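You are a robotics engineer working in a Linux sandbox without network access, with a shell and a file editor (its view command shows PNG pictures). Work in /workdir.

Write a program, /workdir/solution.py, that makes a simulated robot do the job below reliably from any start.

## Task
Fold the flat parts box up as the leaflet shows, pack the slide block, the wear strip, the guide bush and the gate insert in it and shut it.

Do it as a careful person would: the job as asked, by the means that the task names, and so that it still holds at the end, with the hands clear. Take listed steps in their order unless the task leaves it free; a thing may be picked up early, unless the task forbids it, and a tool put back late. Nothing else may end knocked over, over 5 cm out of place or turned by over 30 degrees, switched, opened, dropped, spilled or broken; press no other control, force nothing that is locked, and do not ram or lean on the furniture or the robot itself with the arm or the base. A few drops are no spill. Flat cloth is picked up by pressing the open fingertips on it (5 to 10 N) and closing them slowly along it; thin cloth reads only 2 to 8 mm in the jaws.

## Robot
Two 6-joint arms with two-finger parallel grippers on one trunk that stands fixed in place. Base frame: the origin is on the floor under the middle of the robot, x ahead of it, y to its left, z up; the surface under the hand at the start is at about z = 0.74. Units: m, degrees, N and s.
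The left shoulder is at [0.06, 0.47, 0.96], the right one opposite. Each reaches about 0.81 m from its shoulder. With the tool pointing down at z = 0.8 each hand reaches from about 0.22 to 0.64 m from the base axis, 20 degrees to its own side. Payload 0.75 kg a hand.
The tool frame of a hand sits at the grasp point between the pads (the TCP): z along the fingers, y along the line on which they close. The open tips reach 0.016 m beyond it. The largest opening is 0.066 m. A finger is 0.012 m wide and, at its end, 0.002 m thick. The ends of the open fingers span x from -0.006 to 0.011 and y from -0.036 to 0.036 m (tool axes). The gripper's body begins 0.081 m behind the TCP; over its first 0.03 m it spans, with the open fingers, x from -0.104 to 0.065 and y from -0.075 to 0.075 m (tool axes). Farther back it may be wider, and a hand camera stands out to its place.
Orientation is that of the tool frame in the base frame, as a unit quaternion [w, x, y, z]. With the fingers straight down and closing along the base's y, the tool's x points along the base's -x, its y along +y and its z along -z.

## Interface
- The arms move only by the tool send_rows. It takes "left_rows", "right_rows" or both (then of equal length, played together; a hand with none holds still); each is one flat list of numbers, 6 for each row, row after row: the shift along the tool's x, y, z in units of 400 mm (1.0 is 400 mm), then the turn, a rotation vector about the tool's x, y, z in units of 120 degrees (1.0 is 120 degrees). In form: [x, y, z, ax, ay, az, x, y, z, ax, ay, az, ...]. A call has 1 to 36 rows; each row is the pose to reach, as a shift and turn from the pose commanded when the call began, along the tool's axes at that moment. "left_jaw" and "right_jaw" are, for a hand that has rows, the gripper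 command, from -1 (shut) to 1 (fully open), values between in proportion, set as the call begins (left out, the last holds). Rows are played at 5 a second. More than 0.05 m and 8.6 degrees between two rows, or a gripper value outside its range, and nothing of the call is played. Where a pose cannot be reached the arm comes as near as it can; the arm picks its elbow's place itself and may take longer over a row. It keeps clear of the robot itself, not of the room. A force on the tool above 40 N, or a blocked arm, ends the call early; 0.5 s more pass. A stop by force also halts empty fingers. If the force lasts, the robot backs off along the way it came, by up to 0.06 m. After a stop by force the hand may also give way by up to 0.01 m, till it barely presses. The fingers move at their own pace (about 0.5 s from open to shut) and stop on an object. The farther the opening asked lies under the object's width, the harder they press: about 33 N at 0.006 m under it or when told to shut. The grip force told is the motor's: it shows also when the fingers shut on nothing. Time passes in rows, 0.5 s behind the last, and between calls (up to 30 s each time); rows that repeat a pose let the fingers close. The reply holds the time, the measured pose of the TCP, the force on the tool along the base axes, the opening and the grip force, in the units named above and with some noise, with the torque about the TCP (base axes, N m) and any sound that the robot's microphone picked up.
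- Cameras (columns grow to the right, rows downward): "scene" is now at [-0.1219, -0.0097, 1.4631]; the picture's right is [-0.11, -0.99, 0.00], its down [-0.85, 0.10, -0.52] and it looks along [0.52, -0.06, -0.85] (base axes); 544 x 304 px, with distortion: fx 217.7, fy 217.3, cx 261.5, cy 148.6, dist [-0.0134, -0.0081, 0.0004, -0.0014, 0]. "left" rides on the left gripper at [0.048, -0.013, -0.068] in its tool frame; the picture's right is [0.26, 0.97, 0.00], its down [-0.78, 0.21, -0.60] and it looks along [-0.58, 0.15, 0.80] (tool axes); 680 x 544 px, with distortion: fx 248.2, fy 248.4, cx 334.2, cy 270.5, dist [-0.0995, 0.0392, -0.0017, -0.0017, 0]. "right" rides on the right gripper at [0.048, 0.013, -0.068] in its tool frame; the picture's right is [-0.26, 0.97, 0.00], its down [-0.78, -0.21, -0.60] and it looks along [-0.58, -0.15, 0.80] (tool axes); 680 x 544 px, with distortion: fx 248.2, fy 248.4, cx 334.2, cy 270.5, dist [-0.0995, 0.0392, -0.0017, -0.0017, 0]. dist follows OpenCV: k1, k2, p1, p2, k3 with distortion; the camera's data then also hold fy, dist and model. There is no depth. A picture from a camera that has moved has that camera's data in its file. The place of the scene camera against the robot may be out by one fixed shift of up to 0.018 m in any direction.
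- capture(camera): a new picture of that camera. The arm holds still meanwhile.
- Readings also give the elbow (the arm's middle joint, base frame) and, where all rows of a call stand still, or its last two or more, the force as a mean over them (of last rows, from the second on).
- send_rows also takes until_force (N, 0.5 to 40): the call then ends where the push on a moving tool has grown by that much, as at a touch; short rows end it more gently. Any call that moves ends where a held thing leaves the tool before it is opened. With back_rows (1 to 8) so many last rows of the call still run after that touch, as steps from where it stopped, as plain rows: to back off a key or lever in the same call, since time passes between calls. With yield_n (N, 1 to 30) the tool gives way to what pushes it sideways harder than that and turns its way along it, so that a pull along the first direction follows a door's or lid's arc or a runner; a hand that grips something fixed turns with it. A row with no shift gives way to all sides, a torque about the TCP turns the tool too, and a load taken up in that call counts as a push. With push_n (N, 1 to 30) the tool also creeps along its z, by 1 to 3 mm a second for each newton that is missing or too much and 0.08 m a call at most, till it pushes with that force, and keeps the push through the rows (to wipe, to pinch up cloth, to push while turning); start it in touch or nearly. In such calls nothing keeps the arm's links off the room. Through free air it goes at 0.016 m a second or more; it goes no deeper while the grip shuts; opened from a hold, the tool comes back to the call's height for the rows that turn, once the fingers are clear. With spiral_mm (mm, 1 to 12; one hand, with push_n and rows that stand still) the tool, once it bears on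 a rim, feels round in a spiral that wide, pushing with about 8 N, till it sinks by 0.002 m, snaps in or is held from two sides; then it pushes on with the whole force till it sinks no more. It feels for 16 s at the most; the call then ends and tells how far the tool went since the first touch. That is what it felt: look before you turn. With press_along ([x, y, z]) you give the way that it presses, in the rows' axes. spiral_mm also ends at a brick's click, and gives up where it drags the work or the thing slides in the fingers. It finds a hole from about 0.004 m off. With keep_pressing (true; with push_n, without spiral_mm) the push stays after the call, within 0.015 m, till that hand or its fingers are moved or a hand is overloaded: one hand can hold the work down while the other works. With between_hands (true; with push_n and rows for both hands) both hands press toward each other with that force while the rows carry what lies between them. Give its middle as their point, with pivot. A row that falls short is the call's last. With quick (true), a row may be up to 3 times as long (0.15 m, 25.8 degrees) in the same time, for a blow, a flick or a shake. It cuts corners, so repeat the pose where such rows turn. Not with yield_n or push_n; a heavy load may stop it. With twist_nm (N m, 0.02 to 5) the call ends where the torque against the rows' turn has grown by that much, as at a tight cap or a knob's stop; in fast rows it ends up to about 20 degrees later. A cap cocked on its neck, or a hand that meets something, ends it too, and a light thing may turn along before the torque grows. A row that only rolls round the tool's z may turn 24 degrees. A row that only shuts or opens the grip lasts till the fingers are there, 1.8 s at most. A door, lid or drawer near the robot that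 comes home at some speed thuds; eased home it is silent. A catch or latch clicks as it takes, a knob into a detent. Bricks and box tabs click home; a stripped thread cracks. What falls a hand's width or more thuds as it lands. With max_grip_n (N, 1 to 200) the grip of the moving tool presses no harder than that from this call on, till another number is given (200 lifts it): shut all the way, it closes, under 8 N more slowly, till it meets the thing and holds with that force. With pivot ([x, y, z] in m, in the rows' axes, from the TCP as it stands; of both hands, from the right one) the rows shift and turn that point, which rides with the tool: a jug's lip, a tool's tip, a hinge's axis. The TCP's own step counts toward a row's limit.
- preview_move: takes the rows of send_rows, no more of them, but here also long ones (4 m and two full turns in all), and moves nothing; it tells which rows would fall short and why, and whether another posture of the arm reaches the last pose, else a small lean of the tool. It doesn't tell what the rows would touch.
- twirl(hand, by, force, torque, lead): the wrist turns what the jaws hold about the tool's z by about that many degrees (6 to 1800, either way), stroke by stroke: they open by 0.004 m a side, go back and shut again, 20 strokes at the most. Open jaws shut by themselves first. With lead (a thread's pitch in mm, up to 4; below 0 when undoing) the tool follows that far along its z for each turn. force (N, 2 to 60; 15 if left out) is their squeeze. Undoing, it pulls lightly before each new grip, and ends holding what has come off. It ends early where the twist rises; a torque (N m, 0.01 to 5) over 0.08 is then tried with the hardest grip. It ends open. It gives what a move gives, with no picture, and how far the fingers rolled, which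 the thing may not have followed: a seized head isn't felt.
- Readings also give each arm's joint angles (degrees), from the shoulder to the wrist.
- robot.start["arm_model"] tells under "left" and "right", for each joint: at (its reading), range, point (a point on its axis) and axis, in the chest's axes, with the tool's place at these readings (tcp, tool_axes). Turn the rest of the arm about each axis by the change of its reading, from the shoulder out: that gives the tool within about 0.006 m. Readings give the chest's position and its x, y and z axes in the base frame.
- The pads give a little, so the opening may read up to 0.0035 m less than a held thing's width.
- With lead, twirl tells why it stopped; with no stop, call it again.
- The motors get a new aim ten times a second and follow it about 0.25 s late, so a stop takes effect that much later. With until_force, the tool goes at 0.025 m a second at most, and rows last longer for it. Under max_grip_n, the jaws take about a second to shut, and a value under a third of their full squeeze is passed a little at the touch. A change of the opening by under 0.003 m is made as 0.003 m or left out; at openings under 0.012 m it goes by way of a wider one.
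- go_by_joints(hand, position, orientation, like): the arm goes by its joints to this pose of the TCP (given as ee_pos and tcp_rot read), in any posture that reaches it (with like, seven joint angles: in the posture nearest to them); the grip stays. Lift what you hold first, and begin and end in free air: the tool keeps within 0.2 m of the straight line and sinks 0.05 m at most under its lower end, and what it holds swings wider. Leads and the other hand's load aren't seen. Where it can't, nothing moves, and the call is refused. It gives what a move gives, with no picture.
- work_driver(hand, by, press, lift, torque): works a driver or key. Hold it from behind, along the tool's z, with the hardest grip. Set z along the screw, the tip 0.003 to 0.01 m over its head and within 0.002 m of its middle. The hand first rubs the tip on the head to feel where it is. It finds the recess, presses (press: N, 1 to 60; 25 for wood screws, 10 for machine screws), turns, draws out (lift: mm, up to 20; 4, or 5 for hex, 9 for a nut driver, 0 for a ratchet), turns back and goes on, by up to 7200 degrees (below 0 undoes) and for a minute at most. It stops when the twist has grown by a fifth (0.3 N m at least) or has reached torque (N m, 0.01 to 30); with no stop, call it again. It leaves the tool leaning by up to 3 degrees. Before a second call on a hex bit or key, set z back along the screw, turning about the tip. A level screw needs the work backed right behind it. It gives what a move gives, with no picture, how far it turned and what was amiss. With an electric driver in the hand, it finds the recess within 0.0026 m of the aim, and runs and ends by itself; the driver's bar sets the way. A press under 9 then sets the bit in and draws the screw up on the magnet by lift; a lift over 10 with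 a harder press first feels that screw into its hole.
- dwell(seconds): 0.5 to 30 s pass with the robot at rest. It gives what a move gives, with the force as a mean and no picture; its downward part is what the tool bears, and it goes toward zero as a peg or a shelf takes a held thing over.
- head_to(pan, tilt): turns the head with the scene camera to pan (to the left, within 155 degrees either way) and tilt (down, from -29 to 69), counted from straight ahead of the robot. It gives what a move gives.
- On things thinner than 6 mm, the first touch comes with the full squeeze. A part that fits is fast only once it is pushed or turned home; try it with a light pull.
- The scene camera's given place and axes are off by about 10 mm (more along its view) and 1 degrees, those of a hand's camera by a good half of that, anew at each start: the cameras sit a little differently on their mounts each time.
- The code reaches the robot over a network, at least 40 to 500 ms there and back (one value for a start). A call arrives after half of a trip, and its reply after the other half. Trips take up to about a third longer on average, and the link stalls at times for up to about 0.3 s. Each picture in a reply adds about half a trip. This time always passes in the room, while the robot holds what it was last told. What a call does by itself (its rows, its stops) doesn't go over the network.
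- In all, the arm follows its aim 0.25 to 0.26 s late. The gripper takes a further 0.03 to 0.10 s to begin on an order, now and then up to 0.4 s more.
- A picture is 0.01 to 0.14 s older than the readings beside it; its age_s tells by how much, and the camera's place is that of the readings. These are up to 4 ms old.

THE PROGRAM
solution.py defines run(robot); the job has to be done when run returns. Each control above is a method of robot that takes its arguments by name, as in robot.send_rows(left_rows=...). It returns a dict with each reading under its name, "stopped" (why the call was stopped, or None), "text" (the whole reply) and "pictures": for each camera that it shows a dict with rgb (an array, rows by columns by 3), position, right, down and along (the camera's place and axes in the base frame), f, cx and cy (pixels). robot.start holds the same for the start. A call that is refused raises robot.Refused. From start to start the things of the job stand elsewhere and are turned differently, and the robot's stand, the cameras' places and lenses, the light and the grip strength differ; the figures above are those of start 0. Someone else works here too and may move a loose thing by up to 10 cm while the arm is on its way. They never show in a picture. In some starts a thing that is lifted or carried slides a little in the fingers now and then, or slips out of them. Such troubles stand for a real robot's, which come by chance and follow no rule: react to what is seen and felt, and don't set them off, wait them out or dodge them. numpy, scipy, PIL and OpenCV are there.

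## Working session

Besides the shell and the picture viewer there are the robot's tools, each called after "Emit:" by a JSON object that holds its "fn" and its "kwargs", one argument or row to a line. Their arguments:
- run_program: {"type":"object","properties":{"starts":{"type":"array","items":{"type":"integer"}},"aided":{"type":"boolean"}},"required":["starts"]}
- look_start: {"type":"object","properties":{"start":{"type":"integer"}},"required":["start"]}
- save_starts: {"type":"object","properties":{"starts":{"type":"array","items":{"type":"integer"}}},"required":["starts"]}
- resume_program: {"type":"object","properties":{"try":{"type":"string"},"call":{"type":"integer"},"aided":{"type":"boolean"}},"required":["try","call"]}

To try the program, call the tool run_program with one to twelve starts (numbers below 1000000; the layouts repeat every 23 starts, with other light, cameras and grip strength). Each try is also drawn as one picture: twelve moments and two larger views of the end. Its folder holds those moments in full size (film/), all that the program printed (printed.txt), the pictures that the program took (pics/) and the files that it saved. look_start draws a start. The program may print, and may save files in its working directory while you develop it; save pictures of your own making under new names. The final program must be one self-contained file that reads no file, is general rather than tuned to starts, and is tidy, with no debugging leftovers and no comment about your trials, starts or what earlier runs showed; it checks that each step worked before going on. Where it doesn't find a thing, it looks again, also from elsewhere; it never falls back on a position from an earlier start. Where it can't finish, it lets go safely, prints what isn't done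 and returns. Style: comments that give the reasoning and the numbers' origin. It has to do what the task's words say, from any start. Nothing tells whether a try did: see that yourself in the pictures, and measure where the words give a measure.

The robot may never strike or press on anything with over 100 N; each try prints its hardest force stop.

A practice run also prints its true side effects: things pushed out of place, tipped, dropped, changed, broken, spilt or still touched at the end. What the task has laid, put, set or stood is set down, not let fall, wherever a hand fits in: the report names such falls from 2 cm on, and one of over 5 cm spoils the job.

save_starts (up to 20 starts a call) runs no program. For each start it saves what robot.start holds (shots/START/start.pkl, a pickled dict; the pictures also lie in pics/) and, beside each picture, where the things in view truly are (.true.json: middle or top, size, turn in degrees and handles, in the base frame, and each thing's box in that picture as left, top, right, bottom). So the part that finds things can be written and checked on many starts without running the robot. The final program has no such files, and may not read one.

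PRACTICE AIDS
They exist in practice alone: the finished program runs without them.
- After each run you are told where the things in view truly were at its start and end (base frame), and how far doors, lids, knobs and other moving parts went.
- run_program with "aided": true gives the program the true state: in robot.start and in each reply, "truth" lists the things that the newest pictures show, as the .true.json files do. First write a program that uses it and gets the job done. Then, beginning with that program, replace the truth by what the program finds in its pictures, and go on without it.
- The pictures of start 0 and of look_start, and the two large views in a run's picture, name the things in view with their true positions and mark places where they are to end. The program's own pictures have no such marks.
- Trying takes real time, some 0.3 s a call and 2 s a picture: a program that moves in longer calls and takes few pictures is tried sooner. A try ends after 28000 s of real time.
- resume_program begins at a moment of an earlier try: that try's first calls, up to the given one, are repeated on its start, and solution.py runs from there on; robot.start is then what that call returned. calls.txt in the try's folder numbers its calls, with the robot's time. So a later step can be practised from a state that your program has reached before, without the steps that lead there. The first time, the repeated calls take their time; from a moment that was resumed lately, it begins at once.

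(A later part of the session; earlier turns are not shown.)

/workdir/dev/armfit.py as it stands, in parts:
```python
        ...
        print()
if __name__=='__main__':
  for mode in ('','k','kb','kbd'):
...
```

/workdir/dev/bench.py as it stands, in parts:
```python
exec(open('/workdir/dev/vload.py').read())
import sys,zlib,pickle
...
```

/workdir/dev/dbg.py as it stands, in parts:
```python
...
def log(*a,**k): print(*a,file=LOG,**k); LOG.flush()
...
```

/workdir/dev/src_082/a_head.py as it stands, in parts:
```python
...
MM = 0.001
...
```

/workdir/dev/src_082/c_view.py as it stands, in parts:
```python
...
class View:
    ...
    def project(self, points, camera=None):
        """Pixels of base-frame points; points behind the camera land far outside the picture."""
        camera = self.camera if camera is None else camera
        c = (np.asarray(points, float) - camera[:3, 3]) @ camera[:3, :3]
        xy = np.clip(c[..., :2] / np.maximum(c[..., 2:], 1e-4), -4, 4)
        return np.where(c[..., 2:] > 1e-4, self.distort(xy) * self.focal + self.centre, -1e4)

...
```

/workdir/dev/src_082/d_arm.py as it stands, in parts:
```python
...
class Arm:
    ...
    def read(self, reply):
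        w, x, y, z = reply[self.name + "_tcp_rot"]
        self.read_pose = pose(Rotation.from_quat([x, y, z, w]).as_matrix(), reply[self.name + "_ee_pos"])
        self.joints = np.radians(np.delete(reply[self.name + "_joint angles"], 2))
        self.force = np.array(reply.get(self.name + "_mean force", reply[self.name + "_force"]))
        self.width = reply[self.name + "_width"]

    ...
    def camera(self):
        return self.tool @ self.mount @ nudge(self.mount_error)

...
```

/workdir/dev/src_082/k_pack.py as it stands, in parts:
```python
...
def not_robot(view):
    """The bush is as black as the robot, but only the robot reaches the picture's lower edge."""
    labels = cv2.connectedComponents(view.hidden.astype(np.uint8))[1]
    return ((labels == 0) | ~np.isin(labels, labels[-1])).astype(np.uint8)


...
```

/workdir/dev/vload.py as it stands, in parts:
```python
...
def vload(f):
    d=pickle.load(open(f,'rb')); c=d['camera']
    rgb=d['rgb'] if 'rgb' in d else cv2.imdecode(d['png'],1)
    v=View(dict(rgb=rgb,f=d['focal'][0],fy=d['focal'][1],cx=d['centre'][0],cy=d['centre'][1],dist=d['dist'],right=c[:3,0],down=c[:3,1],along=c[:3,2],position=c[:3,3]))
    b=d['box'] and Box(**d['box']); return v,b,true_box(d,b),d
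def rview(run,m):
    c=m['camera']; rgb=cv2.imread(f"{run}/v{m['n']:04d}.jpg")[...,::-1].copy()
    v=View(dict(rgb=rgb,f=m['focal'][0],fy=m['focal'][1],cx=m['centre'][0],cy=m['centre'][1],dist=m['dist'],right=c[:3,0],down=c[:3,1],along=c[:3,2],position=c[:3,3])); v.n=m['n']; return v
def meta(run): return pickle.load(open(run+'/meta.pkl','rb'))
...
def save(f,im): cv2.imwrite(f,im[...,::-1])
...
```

```bash
cd /workdir; cat src/m_shut.py; for s in 113 114 117 123; do echo == $s; grep -B4 -A 26 "STEP 17" runs/082_start$s/log.txt | cut -c1-190; done
```

```text
# ---------------------------------------------------------------- shutting the lid
class Lid:
    """One finger pushes the lid over from behind while the other tucks the flap in ahead of it.

    A state is the back wall's angle, the lid's, and how far the hand's lean lags behind the lid (degrees)."""
    PUSH = [(75, 12, 30), (89, 28, 50), (90, 55, 93)]
    DOWN = [(89, 78, 44), (89, 80, 70), (89, 84, 95), (89, 93, 92)]

    def __init__(self, hands, arm, box):
        self.hands, self.arm, self.box = hands, arm, box
        back, lid = box.folds["back"] / DEG, box.folds["lid"] / DEG
        self.tucked = back + lid > 162   # the flap's tip passes the wall's top at 161 degrees
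        self.start = (back, lid, 85 if self.tucked else 15)
        self.ease, self.side = max((self.ease_with(side), side) for side in (1, -1))
        self.approach = self.behind(*self.start, 0, gap=14).T
        self.hover = raised(backed(self.approach, 55 * MM), 0.05 if self.tucked else 0.12)

    def ease_with(self, side):
        self.side = side
        return self.arm.path_ease([self.behind(*state, 0).T for state in [self.start] + self.PUSH + self.DOWN])

    def behind(self, back, lid, lag, opening, gap=0, press=0):
        """The pushing fingertip on the lid's outer face, 32 mm from the flap."""
        panel = self.box.bent(back=back, lid=lid).panel_poses()["lid"]
        R = self.box.frame[:3, :3] @ turn(X * (back + lid - 90 - lag) * DEG) @ axes(-Z, self.side * Y)
        at = finger(self.side, opening)
        return Push(placed(carry(panel, crease_line("flap")[0] * Y - np.array([0, 32, gap]) * MM), R, at), panel[:3, 2] * press, at)

    def through(self, states, opening, **more):
        path = []
        for a, b in zip(np.array(states), np.array(states[1:])):
            n = int(abs(b[0] + b[1] - a[0] - a[1]) / 3.5 + abs(b[2] - a[2]) / 8) + 1
            path += [self.behind(*(a + (b - a) * (k + 1) / n), opening, **more) for k in range(n)]
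        self.hands.slide(self.arm, path)
        log('    ', peek(self.hands, self.arm), self.arm.lag() / MM)  #DBG

    def pinch(self, back, lid, flap):
        """One tip behind the lid and one outside the flap, and the opening that this takes."""
        poses = self.box.bent(back=back, lid=lid, flap=flap).panel_poses()
        crease = crease_line("flap")[0] * Y
        on_lid, on_flap = carry(poses["lid"], crease - Y * 32 * MM), carry(poses["flap"], crease + Y * 26 * MM)
        across = on_lid - on_flap
        opening, R = np.linalg.norm(across), axes(np.cross(across, self.box.frame[:3, 0]), self.side * across)
        return placed(on_lid, R, finger(self.side, opening)), opening

    def push_over(self):
        hands, arm = self.hands, self.arm
        self.through([self.start] + self.PUSH, 0, gap=2)
        for opening in np.array([15, 30, 45, 58]) * MM:
            hands.play(arm, [self.behind(*self.PUSH[-1], opening)], opening)
        hands.play(arm, [self.behind(90, 55, lag, opening) for lag in (87, 80, 73, 68)])
        hands.settle(arm, finger(self.side, opening))

    def tuck(self):
        """The flap rests wide open, so that its spring holds the shut lid; it is pinched in only to pass the wall.

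        Up to a right angle the corner slips ahead of the fingers, so the flap stays some 20 degrees short of its aim."""
        hands, arm = self.hands, self.arm
        for lid, flap in ((57, 72), (59, 85), (61, 98), (62, 110)):
            goal, opening = self.pinch(89, lid, flap)
            hands.slide(arm, [goal] * 2, jaw=opening)
            log('     pinch', peek(hands, arm), arm.lag() / MM, '%.1f' % (arm.width / MM))  #DBG
        for flap in (122, 132, 142):
            goal, opening = self.pinch(89, 63, flap)
            hands.slide(arm, line(arm.aim, goal, 5 * MM) + [goal], jaw=opening)
            log('     pinch', peek(hands, arm), arm.lag() / MM, '%.1f' % (arm.width / MM))  #DBG
            for lids in ((65, 67, 69), (71, 73, 75), (76, 77, 78)):
                hands.slide(arm, [self.pinch(89, lid, flap)[0] for lid in lids])
                log('    ', peek(hands, arm), arm.lag() / MM, arm.force)  #DBG
                if arm.lag()[2] < -6 * MM:
                    break
            else:
                return
        raise Mishap("the lid has come down on a wall")

    def close(self):
        hands, arm = self.hands, self.arm
        hands.move(arm, backed(self.approach, 55 * MM), step=20 * MM, jaw=0, max_grip_n=FULL_GRIP)
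        hands.settle(arm)
        hands.move(arm, self.approach)
        if self.tucked:
            self.through([self.start, self.DOWN[-1]], 0, press=1)
        else:
            self.push_over()
            self.tuck()
            self.through(self.DOWN, arm.width, press=1)
        hands.slide(arm, [self.behind(*self.DOWN[-1], arm.width, press=force) for force in (4, 6, 6)])
        hands.move(arm, raised(arm.aim, 30 * MM), step=4 * MM)
        hands.move(arm, raised(arm.aim, 70 * MM), step=20 * MM)
== 113
  parts 1135 
  parts 1138 
  parts 1141 strip 0.79 [-100 -100 20] e2 z0 | bush 0.74 [-37 -33 10] e1 z-2 | block 0.69 [-37 28 10] e1 z-2
PACK FAILED gate insert the left hand finds no place to look from {'name': 'gate insert', 'centre': [0.455, -0.049, 0.748], 'size': [0.034, 0.034, 0.017], 'yaw': -69.0, 'tilt': 180, 'foot_to
STEP 17 shut the lid call 1142 t=1866 real 3214
 shut
  seen 1145 fit 0.96 err 1 0 -0 WT-3  | [325.8 -104.5 y-153.0]
      [-3.1  0.5 -2.6]
     pinch  [ 2.4 -3.1 -1.6] 49.1
     pinch  [ 1.6 -1.8 -1.7] 45.2
     pinch  [ 3.2 -3.9 -0.9] 40.6
     pinch  [ 2.3 -2.6 -0.4] 35.9
     pinch  [ 3.6 -3.8 -0.4] 31.2
      [ 3.4 -2.9  0. ] [ -5.4 -11.4   1.8]
      [ 2.9 -2.9 -3.1] [ -6.3 -13.4   6.1]
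      [ 2.3 -3.2 -7.9] [ -5.7 -12.9  11.4]
     pinch  [ 4.  -3.1  1.4] 26.5
      [ 2.9 -2.2 -0.6] [ -5.8 -11.5   2.1]
      [ 3.3 -2.8 -1.4] [ -5.9 -13.9   3.6]
      [ 4.1 -3.9 -2.5] [ -6.1 -11.8   4.9]
      [ 1.1 -1.4 -6. ]
  seen 1182 fit 0.66 doubt 0.0 err 1 -1 0 BW+34 LID+41 FLAP+50 WRONG | [331.8 -124.5 y-151.0] RS=89 LS=89 BW=51 FW=90 WT=82 IW=97 RBE=86 LBE=86 RFE=90 LFE=90 LID=52 FLAP=35 RW=90 LW=89
  seen 1185 fit 0.69 doubt 0.0 err 0 0 0 BW+37 LID+41 FLAP+50 WRONG | [331.8 -124.5 y-151.0] RS=89 LS=89 BW=51 FW=90 WT=82 IW=97 RBE=86 LBE=86 RFE=90 LFE=90 LID=52 FLAP=35 RW=90 LW=89
  seen 1194 fit 0.68 doubt 0.0 err -0 0 0 BW+37 LID+41 FLAP+50 WRONG | [331.8 -124.5 y-151.0] RS=89 LS=89 BW=51 FW=90 WT=82 IW=97 RBE=86 LBE=86 RFE=90 LFE=90 LID=52 FLAP=35 RW=90 LW=89
  seen 1194 fit 0.69 doubt 8.0 err 0 0 0 BW+38 LID+41 FLAP+50 RFE-8 RBE-31 RW-17 LFE-6 LBE-29 LW-29 WRONG | [331.8 -124.5 y-151.0] RS=89 LS=89 BW=51 FW=90 WT=82 IW=97 RBE=86 LBE=86 RFE=90 LF
   search 0.47
   search 0.47
   search 0.47
   search 0.39
  seen 1205 fit 0.70 doubt 1.8 err 1 0 0 BW+15 LID-23 FLAP+23 WRONG | [331.8 -124.5 y-151.0] RS=89 LS=89 BW=51 FW=90 WT=82 IW=97 RBE=86 LBE=86 RFE=90 LFE=90 LID=52 FLAP=35 RW=90 LW=89
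  seen 1205 fit 0.71 doubt 3.7 err 1 -0 0 BW+15 LID-23 FLAP+23 RFE-8 RBE+15 LFE-11 LBE+16 LW+5 WRONG | [331.8 -124.5 y-151.0] RS=89 LS=89 BW=51 FW=90 WT=82 IW=97 RBE=86 LBE=86 RFE=90 LFE=90 
== 114
  parts 1229 
  parts 1232 
  parts 1235 strip 0.85 [32 28 9] e1 z-2 | bush 0.77 [-37 -22 10] e2 z-2
PACK FAILED gate insert the left hand finds no place to look from {'name': 'gate insert', 'centre': [0.296, 0.012, 0.748], 'size': [0.034, 0.034, 0.017], 'yaw': 78.0, 'tilt': 180, 'foot_top_
STEP 17 shut the lid call 1236 t=1968 real 3322
 shut
  seen 1239 fit 0.91 err -0 -0 0   | [335.6 -101.5 y-156.0]
      [-2.8  0.1 -1.9]
     pinch  [ 1.6 -2.3 -1.5] 49.1
     pinch  [ 1.8 -3.1 -1.5] 45.6
     pinch  [ 3.1 -2.5 -1.3] 40.6
     pinch  [ 2.1 -2.  -0.7] 35.9
     pinch  [ 3.3 -3.2 -0.1] 31.2
      [ 2.9 -2.2 -0.4] [ -6.4 -11.7   2.6]
      [ 3.4 -4.  -4.3] [ -6.1 -12.7   7.6]
      [ 2.7 -4.2 -9.2] [ -6.7 -12.4  12.8]
     pinch  [ 3.6 -3.1  1.3] 26.5
      [ 1.9 -1.3  0.2] [ -5.2 -11.6   2.3]
      [ 2.1 -1.8 -0.4] [ -6.2 -14.1   2.6]
      [ 3.1 -3.3 -2. ] [ -5.6 -11.8   5.7]
      [ 1.4 -1.5 -7.8]
  seen 1276 fit 0.76 doubt 1.2 err 0 -1 0 FLAP+22 WRONG | [342.6 -123.5 y-155.0] RS=89 LS=89 BW=50 FW=90 WT=80 IW=99 RBE=86 LBE=86 RFE=90 LFE=90 LID=51 FLAP=36 RW=88 LW=89
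  seen 1279 fit 0.77 doubt 1.2 err 0 -1 0 FLAP+22 WRONG | [342.6 -123.5 y-155.0] RS=89 LS=89 BW=50 FW=90 WT=80 IW=99 RBE=86 LBE=86 RFE=90 LFE=90 LID=51 FLAP=36 RW=88 LW=89
  seen 1288 fit 0.75 doubt 1.1 err 0 -1 0 FLAP+22 WRONG | [342.6 -123.5 y-155.0] RS=89 LS=89 BW=50 FW=90 WT=80 IW=99 RBE=86 LBE=86 RFE=90 LFE=90 LID=51 FLAP=36 RW=88 LW=89
  seen 1288 fit 0.74 doubt 3.2 err 0 -1 0 FLAP+22 RFE-7 LFE-9 WRONG | [342.6 -123.5 y-155.0] RS=89 LS=89 BW=50 FW=90 WT=80 IW=99 RBE=86 LBE=86 RFE=90 LFE=90 LID=51 FLAP=36 RW=88 LW=89
   search 0.45
   search 0.45
   search 0.45
   search 0.39
  seen 1299 fit 0.72 doubt 0.9 err -1 -1 0 FLAP+22 WRONG | [342.6 -123.5 y-155.0] RS=89 LS=89 BW=50 FW=90 WT=80 IW=99 RBE=86 LBE=86 RFE=90 LFE=90 LID=51 FLAP=36 RW=88 LW=89
  seen 1299 fit 0.72 doubt 8.0 err -1 -1 0 FLAP+22 RFE-10 RBE-33 LFE-8 WRONG | [342.6 -123.5 y-155.0] RS=89 LS=89 BW=50 FW=90 WT=80 IW=99 RBE=86 LBE=86 RFE=90 LFE=90 LID=51 FLAP=36 RW=88 LW=
== 117
  parts 1143 
  parts 1146 
  parts 1149 strip 0.81 [35 28 9] e1 z-2 | bush 0.74 [-34 -27 10] e2 z-2
PACK FAILED gate insert the left hand finds no place to look from {'name': 'gate insert', 'centre': [0.341, 0.009, 0.757], 'size': [0.034, 0.034, 0.017], 'yaw': 27.0, 'tilt': 90, 'foot_top_z
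STEP 17 shut the lid call 1150 t=1753 real 3127
 shut
  seen 1153 fit 0.91 err -0 1 -1   | [316.8 -107.5 y-150.0]
      [-3.   0.7 -0.1]
     pinch  [ 3.5 -3.5 -1.1] 48.9
     pinch  [ 4.1 -3.8 -1.5] 45.0
     pinch  [ 5.1 -4.3 -0.9] 40.0
     pinch  [ 6.  -5.4 -1.5] 36.4
     pinch  [ 7.2 -7.1 -1. ] 29.6
      [ 8.  -6.5 -2.1] [ -5.  -10.4   2.6]
      [ 7.4 -5.9 -7. ] [ -5.1 -10.5   9.2]
     pinch  [ 8.6 -5.8  1.8] 26.8
      [ 8.1 -5.4 -0.7] [ -5.  -10.5   2.6]
      [ 8.6 -6.4 -2. ] [-4.1 -9.7  4.5]
      [ 9.5 -7.5 -3.6] [-3.8 -8.8  5.8]
      [ 4.6 -4.4 -7.7]
  seen 1192 fit 0.74 doubt 1.3 err -0 1 -0 FLAP+18 RBE-3 WRONG | [321.8 -117.5 y-149.0] RS=89 LS=89 BW=51 FW=90 WT=79 IW=100 RBE=86 LBE=86 RFE=90 LFE=90 LID=51 FLAP=38 RW=89 LW=88
  seen 1195 fit 0.76 doubt 1.4 err -0 1 -0 FLAP+19 RBE-3 WRONG | [321.8 -117.5 y-149.0] RS=89 LS=89 BW=51 FW=90 WT=79 IW=100 RBE=86 LBE=86 RFE=90 LFE=90 LID=51 FLAP=38 RW=89 LW=88
  seen 1204 fit 0.80 doubt 0.0 err 0 -0 -0 BW+35 LID+41 FLAP+47 RBE-3 WRONG | [321.8 -117.5 y-149.0] RS=89 LS=89 BW=51 FW=90 WT=79 IW=100 RBE=86 LBE=86 RFE=90 LFE=90 LID=51 FLAP=38 RW=89 LW=
END DONE t=1899 real 3553 [328 -116 741 y-149 t0] RS=89 BW=51 RBE=86 LBE=86 LID=51 FLAP=38 RW=89 LW=88
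== 123
  parts 1060 
  parts 1063 
  parts 1066 strip 0.87 [31 25 9] e3 z-2 | bush 0.74 [-87 -79 21] e24 z-36
PACK FAILED gate insert the left hand finds no place to look from {'name': 'gate insert', 'centre': [0.258, -0.016, 0.757], 'size': [0.034, 0.034, 0.017], 'yaw': 18.0, 'tilt': 90, 'foot_top_
STEP 17 shut the lid call 1067 t=1653 real 2810
 shut
  seen 1070 fit 0.92 err 3 0 -0   | [305.9 -164.0 y-165.0]
      [-3.6  0.5 -1.7]
     pinch  [ 1.9 -3.4 -0.6] 48.6
     pinch  [ 1.8 -4.5 -1. ] 44.8
     pinch  [ 2.7 -4.8 -0.5] 41.0
     pinch  [ 2.2 -4.1 -0.2] 36.2
     pinch  [ 1.9 -4.1  0.4] 31.2
      [ 2.4 -3.   0.3] [-4.3 -8.3  1.3]
      [ 2.7 -3.7 -0.5] [-4.6 -9.1  3.3]
      [ 3.1 -5.6 -2.2] [-3.7 -6.8  6. ]
      [ 2.5 -6.  -8.5]
  seen 1106 fit 0.72 doubt 2.0 err 2 1 -0 BW+15 LID-24 FLAP+24 WRONG | [307.9 -180.0 y-168.0] RS=89 LS=89 BW=51 FW=90 WT=80 IW=99 RBE=86 LBE=86 RFE=90 LFE=90 LID=51 FLAP=33 RW=89 LW=92
  seen 1109 fit 0.72 doubt 2.0 err 2 1 -0 BW+15 LID-24 FLAP+25 WRONG | [307.9 -180.0 y-168.0] RS=89 LS=89 BW=51 FW=90 WT=80 IW=99 RBE=86 LBE=86 RFE=90 LFE=90 LID=51 FLAP=33 RW=89 LW=92
  seen 1118 fit 0.69 doubt 0.0 err 3 0 -0 BW+37 LID+42 FLAP+53 WRONG | [307.9 -180.0 y-168.0] RS=89 LS=89 BW=51 FW=90 WT=80 IW=99 RBE=86 LBE=86 RFE=90 LFE=90 LID=51 FLAP=33 RW=89 LW=92
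  seen 1118 fit 0.69 doubt 8.0 err 3 1 -0 BW+38 LID+36 FLAP+53 RFE-8 RBE-4 RW+21 LFE-9 LBE-6 LW+11 WRONG | [307.9 -180.0 y-168.0] RS=89 LS=89 BW=51 FW=90 WT=80 IW=99 RBE=86 LBE=86 RFE=90 LFE
   search 0.42
   search 0.42
   search 0.42
   search 0.35
  seen 1129 fit 0.13 doubt 0.0 err 2 1 71 BW+37 LID+42 FLAP+53 WRONG | [307.9 -180.0 y-168.0] RS=89 LS=89 BW=51 FW=90 WT=80 IW=99 RBE=86 LBE=86 RFE=90 LFE=90 LID=51 FLAP=33 RW=89 LW=92
  seen 1129 fit 0.08 doubt 8.0 err -8 -9 54 BW+16 LID-11 FLAP+25 RBE-30 RW-6 LBE-16 LW-29 WRONG | [307.9 -180.0 y-168.0] RS=89 LS=89 BW=51 FW=90 WT=80 IW=99 RBE=86 LBE=86 RFE=90 LFE=90 LID=5
GAVE UP shut the lid the box cannot be made out Traceback (most recent call last):
  File "solution.py", line 2401, in run
    job.carry_out(to_do[0][1])
    ~~~~~~~~~~~~~^^^^^^^^^^^^^
```

```bash
cd /workdir; for r in runs/082_*; do echo == $r; grep -B3 -E "STOP" $r/log.txt | grep -v "^--" | cut -c1-140 | head -8; done 2>/dev/null | head -90
```

```text
== runs/082_start113
    . tilted A (-29.9 3.2) B (13.2 29.8) w 50.7 g 8.0 [  3.  -11.   24.7] 
    . squeezed (span 60.5) A (-16.0 2.7) B (41.3 0.1) w 57.3 g 5.1 [ 2.1 -8.3 10.6] 
    . tilted A (-25.1 3.2) B (10.1 30.3) w 44.5 g 5.4 [  2.6 -10.9  22.1] 
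   STOP stops so far: 1, the hardest at 44 N / stopped in row 1 (right hand): the force on the tool passed its limit at 44 N (the readings a
  parts 881 bush 0.77 [-142 -117 21] e2 z0
   left ease 12 room 7 w 36 lean 12
  MISHAP a finger has come down on something beside the guide bush
   STOP stops so far: 2, the hardest at 44 N / stopped in row 2 (left hand): the force on the tool passed its limit at 40 N (the readings ar
== runs/082_start114
    . tilted A (-27.8 3.7) B (10.9 27.7) w 45.6 g 0.2 [ 2.8 -9.7 25. ] 
    . squeezed (span 60.5) A (-14.7 3.3) B (46.4 0.4) w 61.2 g 5.4 [ 3.3 -8.8 16.8] 
    . tilted A (-22.4 3.8) B (19.3 36.4) w 53.0 g 5.0 [  2.3 -13.   26.9] 
   STOP stops so far: 1, the hardest at 44 N / stopped in row 1 (right hand): the force on the tool passed its limit at 44 N (the readings a
== runs/082_start115
== runs/082_start116
  parts 1008 strip 0.85 [36 29 9] e1 z-2 | bush 0.77 [-45 -9 10] e2 z-2
  parts 1011 strip 0.77 [35 29 9] e2 z-2 | bush 0.74 [-47 -9 10] e2 z-2
   left ease 10 room 7 w 36 lean 18
   STOP stops so far: 1, the hardest at 40 N / stopped in row 3 (left hand): the force on the tool passed its limit at 40 N (the readings ar
      [ 8.4 -4.5 -1.2] [ -9.6 -15.2   1.8]
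      [ 7.7 -4.  -5.8] [ -9.8 -17.2   8.9]
      [ 7.2 -4.1 -9.9] [-10.  -17.7  13.1]
   STOP stops so far: 1, the hardest at 40 N / stopped in row 5 (right hand): the held thing left the tool; the commanded pose is now the me
== runs/082_start117
== runs/082_start118
    . tilted A (-30.2 3.1) B (16.9 32.4) w 55.5 g 10.2 [ -0.9 -13.8  31.1] 
    . squeezed (span 60.5) A (-18.6 2.2) B (33.4 -0.7) w 52.1 g 6.2 [ 0.7 -3.5  8.8] 
    . tilted A (-22.5 3.2) B (14.3 32.0) w 46.7 g 7.3 [  0.7 -14.1  28.9] 
   STOP stops so far: 1, the hardest at 47 N / stopped in row 1 (right hand): the force on the tool passed its limit at 47 N (the readings a
 bend left side
  seen 192 fit 0.97 err -0 0 -0   | [343.1 -319.6 y-69.0]
   grip 6.5 [1.6 0.3 1. ]   risen 3.0 [-1.   2.  -1.7]
   STOP stops so far: 2, the hardest at 47 N / stopped in row 7 (right hand): the force on the tool passed its limit at 43 N (the readings a
== runs/082_start119
      [ 6.3 -5.3 -0.9] [ -6.  -10.5   2.6]
      [ 5.7 -5.2 -5.8] [ -7.5 -13.4   8.7]
      [  5.2  -5.2 -10.6] [ -7.3 -14.4  12.2]
   STOP stopped in row 5 (right hand): the held thing left the tool; the commanded pose is now the measured one
== runs/082_start120
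    . tilted A (-27.8 3.3) B (9.2 26.4) w 43.7 g 0.1 [ 1.9 -9.2 25.4] 
    . squeezed (span 60.5) A (-14.3 2.6) B (44.3 -0.3) w 58.7 g 4.5 [ 3.4 -7.3 20.6] 
    . tilted A (-25.9 3.3) B (15.3 35.7) w 52.4 g 5.5 [ 3.1 -9.7 30.8] 
   STOP stops so far: 1, the hardest at 44 N / stopped in row 1 (right hand): the force on the tool passed its limit at 44 N (the readings a
== runs/082_start121
 bend inner
  seen 324 fit 0.92 err -1 2 0 WT-3 IW+3  | [400.5 -261.2 y-143.0]
   grip 5.7 [-0.1 -1.3 -3.2]   risen 3.9 [-2.7  0.  -3.8]
   STOP stopped in row 8 (right hand): the held thing left the tool; the commanded pose is now the measured one
     pressed  8.1 [ 3.4 -9.2 20.5] [ 1.2 -3.2 -0.6]
     eased  8.1 [ 3.5 -9.2 20.5] [ 1.3 -3.3 -0.5]
   SOUND 507 heard: click, click
   STOP heard: click, click / stops so far: 1, the hardest at 40 N / stopped in row 4 (right hand): the force on the tool passed its limit a
== runs/082_start122
    . tilted A (-27.0 3.5) B (9.9 26.4) w 43.5 g 0.0 [  1.8 -10.2  24.4] 
    . squeezed (span 60.5) A (-15.1 2.6) B (43.7 -0.4) w 58.9 g 5.1 [ 5.  -6.9 16.5] 
    . tilted A (-24.4 3.6) B (17.7 36.7) w 53.6 g 6.5 [  1.  -13.   29.6] 
   STOP stops so far: 1, the hardest at 44 N / stopped in row 1 (right hand): the force on the tool passed its limit at 44 N (the readings a
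 bend left side
  seen 231 fit 0.96 err -0 -1 0   | [333.1 -276.3 y-74.0]
   grip 6.2 [-0.3 -0.  -0.3]   risen 3.5 [-2.3  2.  -1.8]
   STOP stops so far: 2, the hardest at 44 N / stopped in row 9 (right hand): the force on the tool passed its limit at 40 N (the readings a
== runs/082_start123
    . tilted A (-35.4 3.5) B (12.4 32.9) w 56.2 g 8.3 [-9.9  7.8 30.2] 
    . squeezed (span 60.5) A (-15.6 3.2) B (42.4 0.7) w 58.1 g 5.1 [-6.2  3.5 22.1] 
    . tilted A (-26.9 4.0) B (8.1 31.0) w 44.2 g 4.4 [-5.4  6.8 23.3] 
   STOP stops so far: 1, the hardest at 45 N / stopped in row 1 (right hand): the force on the tool passed its limit at 45 N (the readings a
== runs/082_start124
    . tilted A (-28.3 3.6) B (19.1 33.2) w 55.9 g 8.7 [  0.6 -13.5  31.1] 
    . squeezed (span 60.5) A (-13.0 3.2) B (45.2 0.5) w 58.3 g 6.9 [ 0.7 -9.3 18.4] 
    . tilted A (-22.7 4.0) B (15.4 33.6) w 48.3 g 7.7 [  3.2 -10.7  25.6] 
   STOP stops so far: 1, the hardest at 44 N / stopped in row 1 (right hand): the force on the tool passed its limit at 44 N (the readings a
STEP 8 roll the front wall and lock its tabs call 310 t=540 real 798
 pump front
  seen 313 fit 0.95 err -1 -1 -1   | [397.2 -267.5 y-138.0]
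   STOP stops so far: 2, the hardest at 44 N / stopped in row 3 (right hand): the force on the tool passed its limit at 40 N (the readings a
```

```bash
cd /workdir; cat > /tmp/st.py <<'E'
import glob,re,sys,collections
import numpy as np
for b in sys.argv[1:]:
    C=collections.defaultdict(list); stops=0
    for r in sorted(glob.glob('/workdir/runs/%s_*'%b)):
        L=open(r+'/log.txt').read(); c=collections.Counter(re.findall(r'^ (pump \w+ ?\w*|bend \w+ ?\w*|ear|roll|lift|shut)',L,re.M))
        for k,v in c.items(): C[k].append(v)
        s=L.split('STEP 17')[1]; p=re.findall(r'\| \[(\S+) (\S+) y(\S+)\]',s)
        if len(p)>1: C['shut slide'].append(int(np.hypot(float(p[0][0])-float(p[1][0]),float(p[0][1])-float(p[1][1]))))
        m=re.search(r'\n\s+\[\s*(\S+)\s+(\S+)\s+(\S+)\s*\]\n  seen',s)
        if m: C['last lag'].append(round(float(m[3])))
        C['tuck rounds'].append(s.split('  seen')[2].count('pinch')-4 if 0 else s.count('pinch')-4)
        C['stops'].append(len(re.findall('passed its limit',L.split('STEP 13')[0]))//2)
    print(b)
    for k,v in C.items(): print('  %-18s'%k,v,sum(v))
E
python3 /tmp/st.py 080 081 082
```

```text
080
  pump right side    [3, 2, 1, 1, 1, 2, 1, 2, 1, 1, 1, 2] 18
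  bend right side    [1, 2, 2, 1, 2, 1, 1, 1, 1, 1, 1, 1] 15
  pump left side     [1, 1, 1, 1, 3, 1, 1, 1, 1, 1, 1, 1] 14
  bend left side     [3, 1, 1, 1, 1, 1, 1, 2, 1, 1, 1, 1] 15
  ear                [4, 4, 4, 4, 4, 4, 4, 4, 4, 4, 4, 4] 48
  pump inner         [1, 2, 2, 1, 1, 2, 1, 1, 3, 1, 1, 2] 18
  bend inner         [3, 1, 1, 1, 3, 1, 1, 1, 1, 2, 1, 1] 17
  pump front         [1, 1, 1, 1, 2, 2, 1, 3, 1, 2, 1, 1] 17
  roll               [4, 1, 2, 1, 2, 3, 3, 2, 3, 1, 1, 1] 24
  pump right wing    [1, 1, 2, 1, 2, 1, 1, 2, 2, 1, 1, 1] 16
  bend right wing    [1, 1, 1, 1, 1, 1, 1, 1, 1, 1, 2, 1] 13
  pump left wing     [1, 1, 2, 2, 1, 2, 1, 2, 1, 1, 2, 2] 18
  bend left wing     [1, 1, 1, 1, 1, 1, 1, 1, 1, 1, 1, 1] 12
  pump flap          [1, 1, 1, 1, 1, 1, 1, 1, 1, 1, 1, 1] 12
  bend flap          [1, 1, 1, 1, 1, 1, 1, 2, 1, 1, 1, 1] 13
  lift               [1, 1, 1, 1, 1, 1, 1, 1, 1, 1, 1, 1] 12
  shut               [2, 2, 2, 1, 1, 1, 2, 1, 1, 1, 1, 1] 16
  shut slide         [4, 3, 6, 5, 3, 3, 5, 5, 2, 2, 4, 1] 43
  last lag           [-3, -2, -3, -4, -6, -4, -2, -3, -5, -3, -2, -2] -39
  tuck rounds        [1, 1, 8, 1, 1, 1, 8, 1, 1, 1, 1, 1] 26
  stops              [4, 2, 1, 0, 1, 0, 1, 2, 1, 2, 0, 0] 14
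081
  pump right side    [5, 1, 1, 1, 1, 2, 1, 1, 3, 2, 2, 2] 22
  bend right side    [1, 1, 1, 1, 1, 1, 1, 1, 1, 1, 1, 1] 12
  pump left side     [2, 2, 1, 1, 1, 1, 1, 1, 1, 1, 1, 1] 14
  bend left side     [1, 2, 1, 1, 1, 1, 1, 1, 3, 1, 1, 2] 16
  ear                [4, 4, 4, 4, 4, 5, 4, 4, 4, 5, 4, 4] 50
  pump inner         [3, 2, 2, 1, 1, 1, 1, 1, 2, 2, 2, 2] 20
  bend inner         [1, 1, 1, 1, 1, 1, 1, 1, 1, 1, 1, 1] 12
  pump front         [1, 1, 1, 1, 2, 1, 3, 1, 1, 1, 1, 1] 15
  roll               [1, 1, 1, 1, 1, 1, 1, 1, 1, 1, 2, 1] 13
  pump right wing    [1, 1, 1, 1, 1, 1, 1, 2, 2, 2, 1, 1] 15
  bend right wing    [1, 1, 1, 1, 1, 1, 1, 1, 1, 1, 1, 1] 12
  pump left wing     [1, 3, 1, 1, 1, 2, 1, 1, 2, 1, 1, 1] 16
  bend left wing     [1, 1, 1, 1, 1, 1, 1, 1, 1, 1, 1, 1] 12
  pump flap          [1, 1, 1, 1, 1, 1, 1, 1, 1, 1, 1, 1] 12
  bend flap          [1, 1, 1, 1, 1, 2, 1, 1, 1, 1, 1, 1] 13
  lift               [1, 1, 1, 1, 1, 1, 1, 1, 1, 1, 1, 1] 12
  shut               [1, 1, 1, 1, 1, 1, 1, 1, 1, 1, 1, 1] 12
  shut slide         [2, 4, 3, 4, 4, 4, 2, 5, 1, 4, 5, 4] 42
  last lag           [-5, -3, -5, -4, -4, -4, -3, -4, -3, -4, -5, -4] -48
  tuck rounds        [1, 1, 1, 1, 1, 1, 1, 1, 1, 1, 1, 1] 12
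  stops              [1, 1, 0, 0, 1, 0, 2, 0, 2, 0, 1, 0] 8
082
  pump right side    [2, 1, 1, 1, 2, 1, 1, 5, 1, 3, 1, 1] 20
  bend right side    [1, 1, 1, 1, 1, 1, 1, 2, 1, 1, 1, 1] 13
  pump left side     [1, 1, 1, 1, 1, 1, 2, 2, 1, 1, 1, 1] 14
  bend left side     [1, 2, 1, 1, 1, 3, 1, 2, 1, 2, 1, 1] 17
  ear                [4, 4, 4, 4, 4, 4, 5, 4, 4, 4, 4, 4] 49
  pump inner         [1, 2, 2, 2, 2, 1, 3, 3, 1, 2, 2, 1] 22
  bend inner         [1, 1, 1, 1, 1, 1, 1, 1, 2, 1, 1, 1] 13
  pump front         [1, 1, 1, 2, 1, 1, 1, 1, 1, 1, 1, 2] 14
  roll               [1, 1, 1, 1, 1, 3, 1, 1, 1, 1, 1, 1] 14
  pump right wing    [1, 2, 1, 2, 1, 1, 1, 2, 1, 2, 1, 1] 16
  bend right wing    [1, 1, 1, 1, 1, 1, 1, 1, 1, 2, 1, 1] 13
  pump left wing     [1, 1, 1, 1, 1, 1, 1, 1, 1, 1, 1, 1] 12
  bend left wing     [1, 1, 1, 1, 1, 1, 1, 1, 1, 1, 1, 1] 12
  pump flap          [1, 1, 1, 1, 1, 1, 1, 1, 1, 1, 1, 1] 12
  bend flap          [1, 1, 1, 1, 1, 1, 1, 1, 1, 1, 1, 1] 12
  lift               [1, 1, 1, 1, 1, 1, 1, 1, 1, 1, 1, 1] 12
  shut               [1, 1, 3, 1, 2, 2, 2, 5, 1, 1, 7] 26
  shut slide         [20, 23, 0, 11, 11, 13, 10, 13, 10, 91, 16, 12] 230
  last lag           [-6, -8, -8, -8, -7, -9, -7, -4, -7, -8] -72
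  tuck rounds        [2, 2, -4, 15, 2, 2, 3, 9, 29, 1, 1, 45] 107
  stops              [1, 1, 0, 0, 0, 4, 0, 1, 0, 2, 1, 2] 12
```

View /workdir/runs/082_start117/film.png

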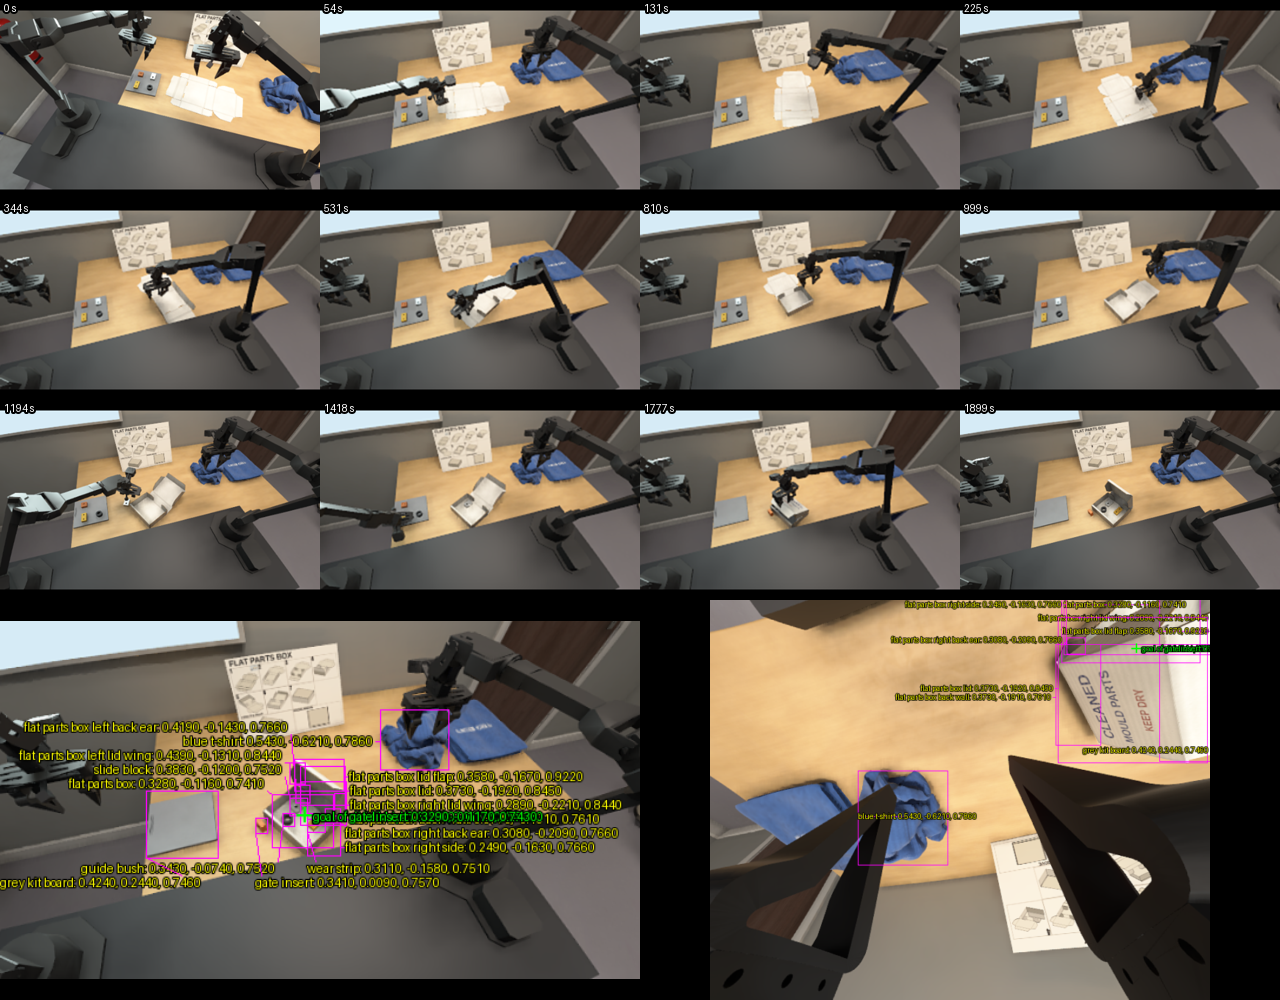

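```bash
cd /workdir; cat > /tmp/cases.py <<'E'
exec(open('/workdir/dev/vload.py').read())
import glob
CASES=[]
for run in sorted(glob.glob('/workdir/runs/082_*')):
    if run.endswith('115'): continue
    M=meta(run); V={m['n']:m for m in M['views']}; ns=[]
    for l in open(run+'/log.txt'):
        m=re.match(r'  parts (\d+)',l)
        if m: ns.append(int(m[1]))
        elif l.startswith('PACK FAILED'):
            t=eval(l[l.index('{'):]); CASES.append(dict(run=run,name=t['name'],t=t,p=np.array(t['centre'])+M['off'],ms=[V[n] for n in ns],off=M['off'])); ns=[]
        else: ns=[]
if __name__=='__main__':
    tiles=[]
    for k,c in enumerate(CASES):
        row=[]
        vs=[rview(c['run'],m) for m in c['ms']]
        vs=[v for v in vs if (np.abs(v.project(c['p'])-[340,272])<[300,230]).all()]
        vs.sort(key=lambda v:np.linalg.norm(v.camera[:3,3]-c['p'])+(0 if not_robot(v)[tuple(v.project(c['p']).astype(int)[::-1])] else 1))
        for v in vs[:3]:
            u=v.project(c['p']); im=cv2.getRectSubPix(v.rgb,(90,90),tuple(map(float,u))); row.append(cv2.resize(im,(150,150),interpolation=cv2.INTER_CUBIC))
        row+=[np.zeros((150,150,3),np.uint8)]*(3-len(row)); row=np.hstack(row)
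        cv2.putText(row,'%d %s %s t%s'%(k,c['run'][-3:],c['name'][5:],c['t']['tilt']),(2,12),0,0.45,(255,0,0),1); tiles.append(row)
        print(k,c['run'][-3:],c['name'],c['t']['tilt'],c['p']/MM,len(c['ms']),len(vs))
    while len(tiles)%3: tiles.append(0*tiles[0])
    save('/tmp/m.png',np.vstack([np.hstack(tiles[i:i+3]) for i in range(0,len(tiles),3)]))
E
python3 /tmp/cases.py; sed -n 1,22p src/f_survey.py
```

```text
0 113 wear strip 90 [382.8  39.5 766. ] 11 8
1 113 gate insert 180 [453.8 -49.5 748. ] 11 7
2 114 slide block 4 [396.6 -19.5 801. ] 11 7
3 114 gate insert 180 [289.6  14.5 748. ] 11 4
4 116 slide block 3 [391. -26. 801.] 11 7
5 116 gate insert 90 [309.  55. 757.] 11 6
6 117 gate insert 90 [334.8   7.5 757. ] 11 5
7 118 slide block 32 [358.1 139.4 773. ] 12 9
8 118 gate insert 180 [283.1  -5.6 748. ] 11 4
9 119 slide block 22 [412.5  31.3 758. ] 15 12
10 119 gate insert 90 [347.5 -50.7 778. ] 11 5
11 120 wear strip 90 [442.3  50.5 766. ] 11 8
12 120 gate insert 90 [ 296.3 -120.5  760. ] 11 3
13 121 wear strip 90 [321.5  33.8 766. ] 11 5
14 122 slide block 25 [413.1 -18.3 760. ] 14 9
15 122 guide bush 90 [367.1   3.7 758. ] 12 7
16 122 gate insert 90 [428.1 -62.3 757. ] 11 7
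17 123 slide block 90 [346.9 -53.  768. ] 12 5
18 123 guide bush 16 [349.9 -64.  798. ] 15 9
19 123 gate insert 90 [255.9 -22.  757. ] 11 4
20 124 slide block 146 [390.2  16.5 768. ] 14 10
21 124 gate insert 90 [362.2 -40.5 760. ] 11 5
# ---------------------------------------------------------------- looking round and calibrating
DOWN = axes(-Z, Y)
PARK = {"left": placed([0.30, 0.33, 1.03], DOWN), "right": placed([0.31, -0.42, 1.03], DOWN)}
# Beyond this the upright leaflet may stand; no hand needs to go so far.
FAR_LIMIT = 0.64


def aimed(arm, target, R, distance, offset):
    """Tool pose whose camera has the target in the upper half of its picture, `offset` from the tool's z.

    The fingers hide much of the lower half."""
    return placed(target - R @ turn(-Y * offset) @ Z * distance, R, arm.mount[:3, 3])


def good_viewpoint(arm, T, height):
    corners = carry(T, np.vstack([BODY, TIP]))
    if arm.ease(T) < 10 * DEG or corners[:, 2].min() < TABLE + height or corners[:, 0].max() > FAR_LIMIT:
        return False
    q = arm.solve(T)
    return abs(q[3]) < 65 * DEG and abs(q[5]) < 140 * DEG
```

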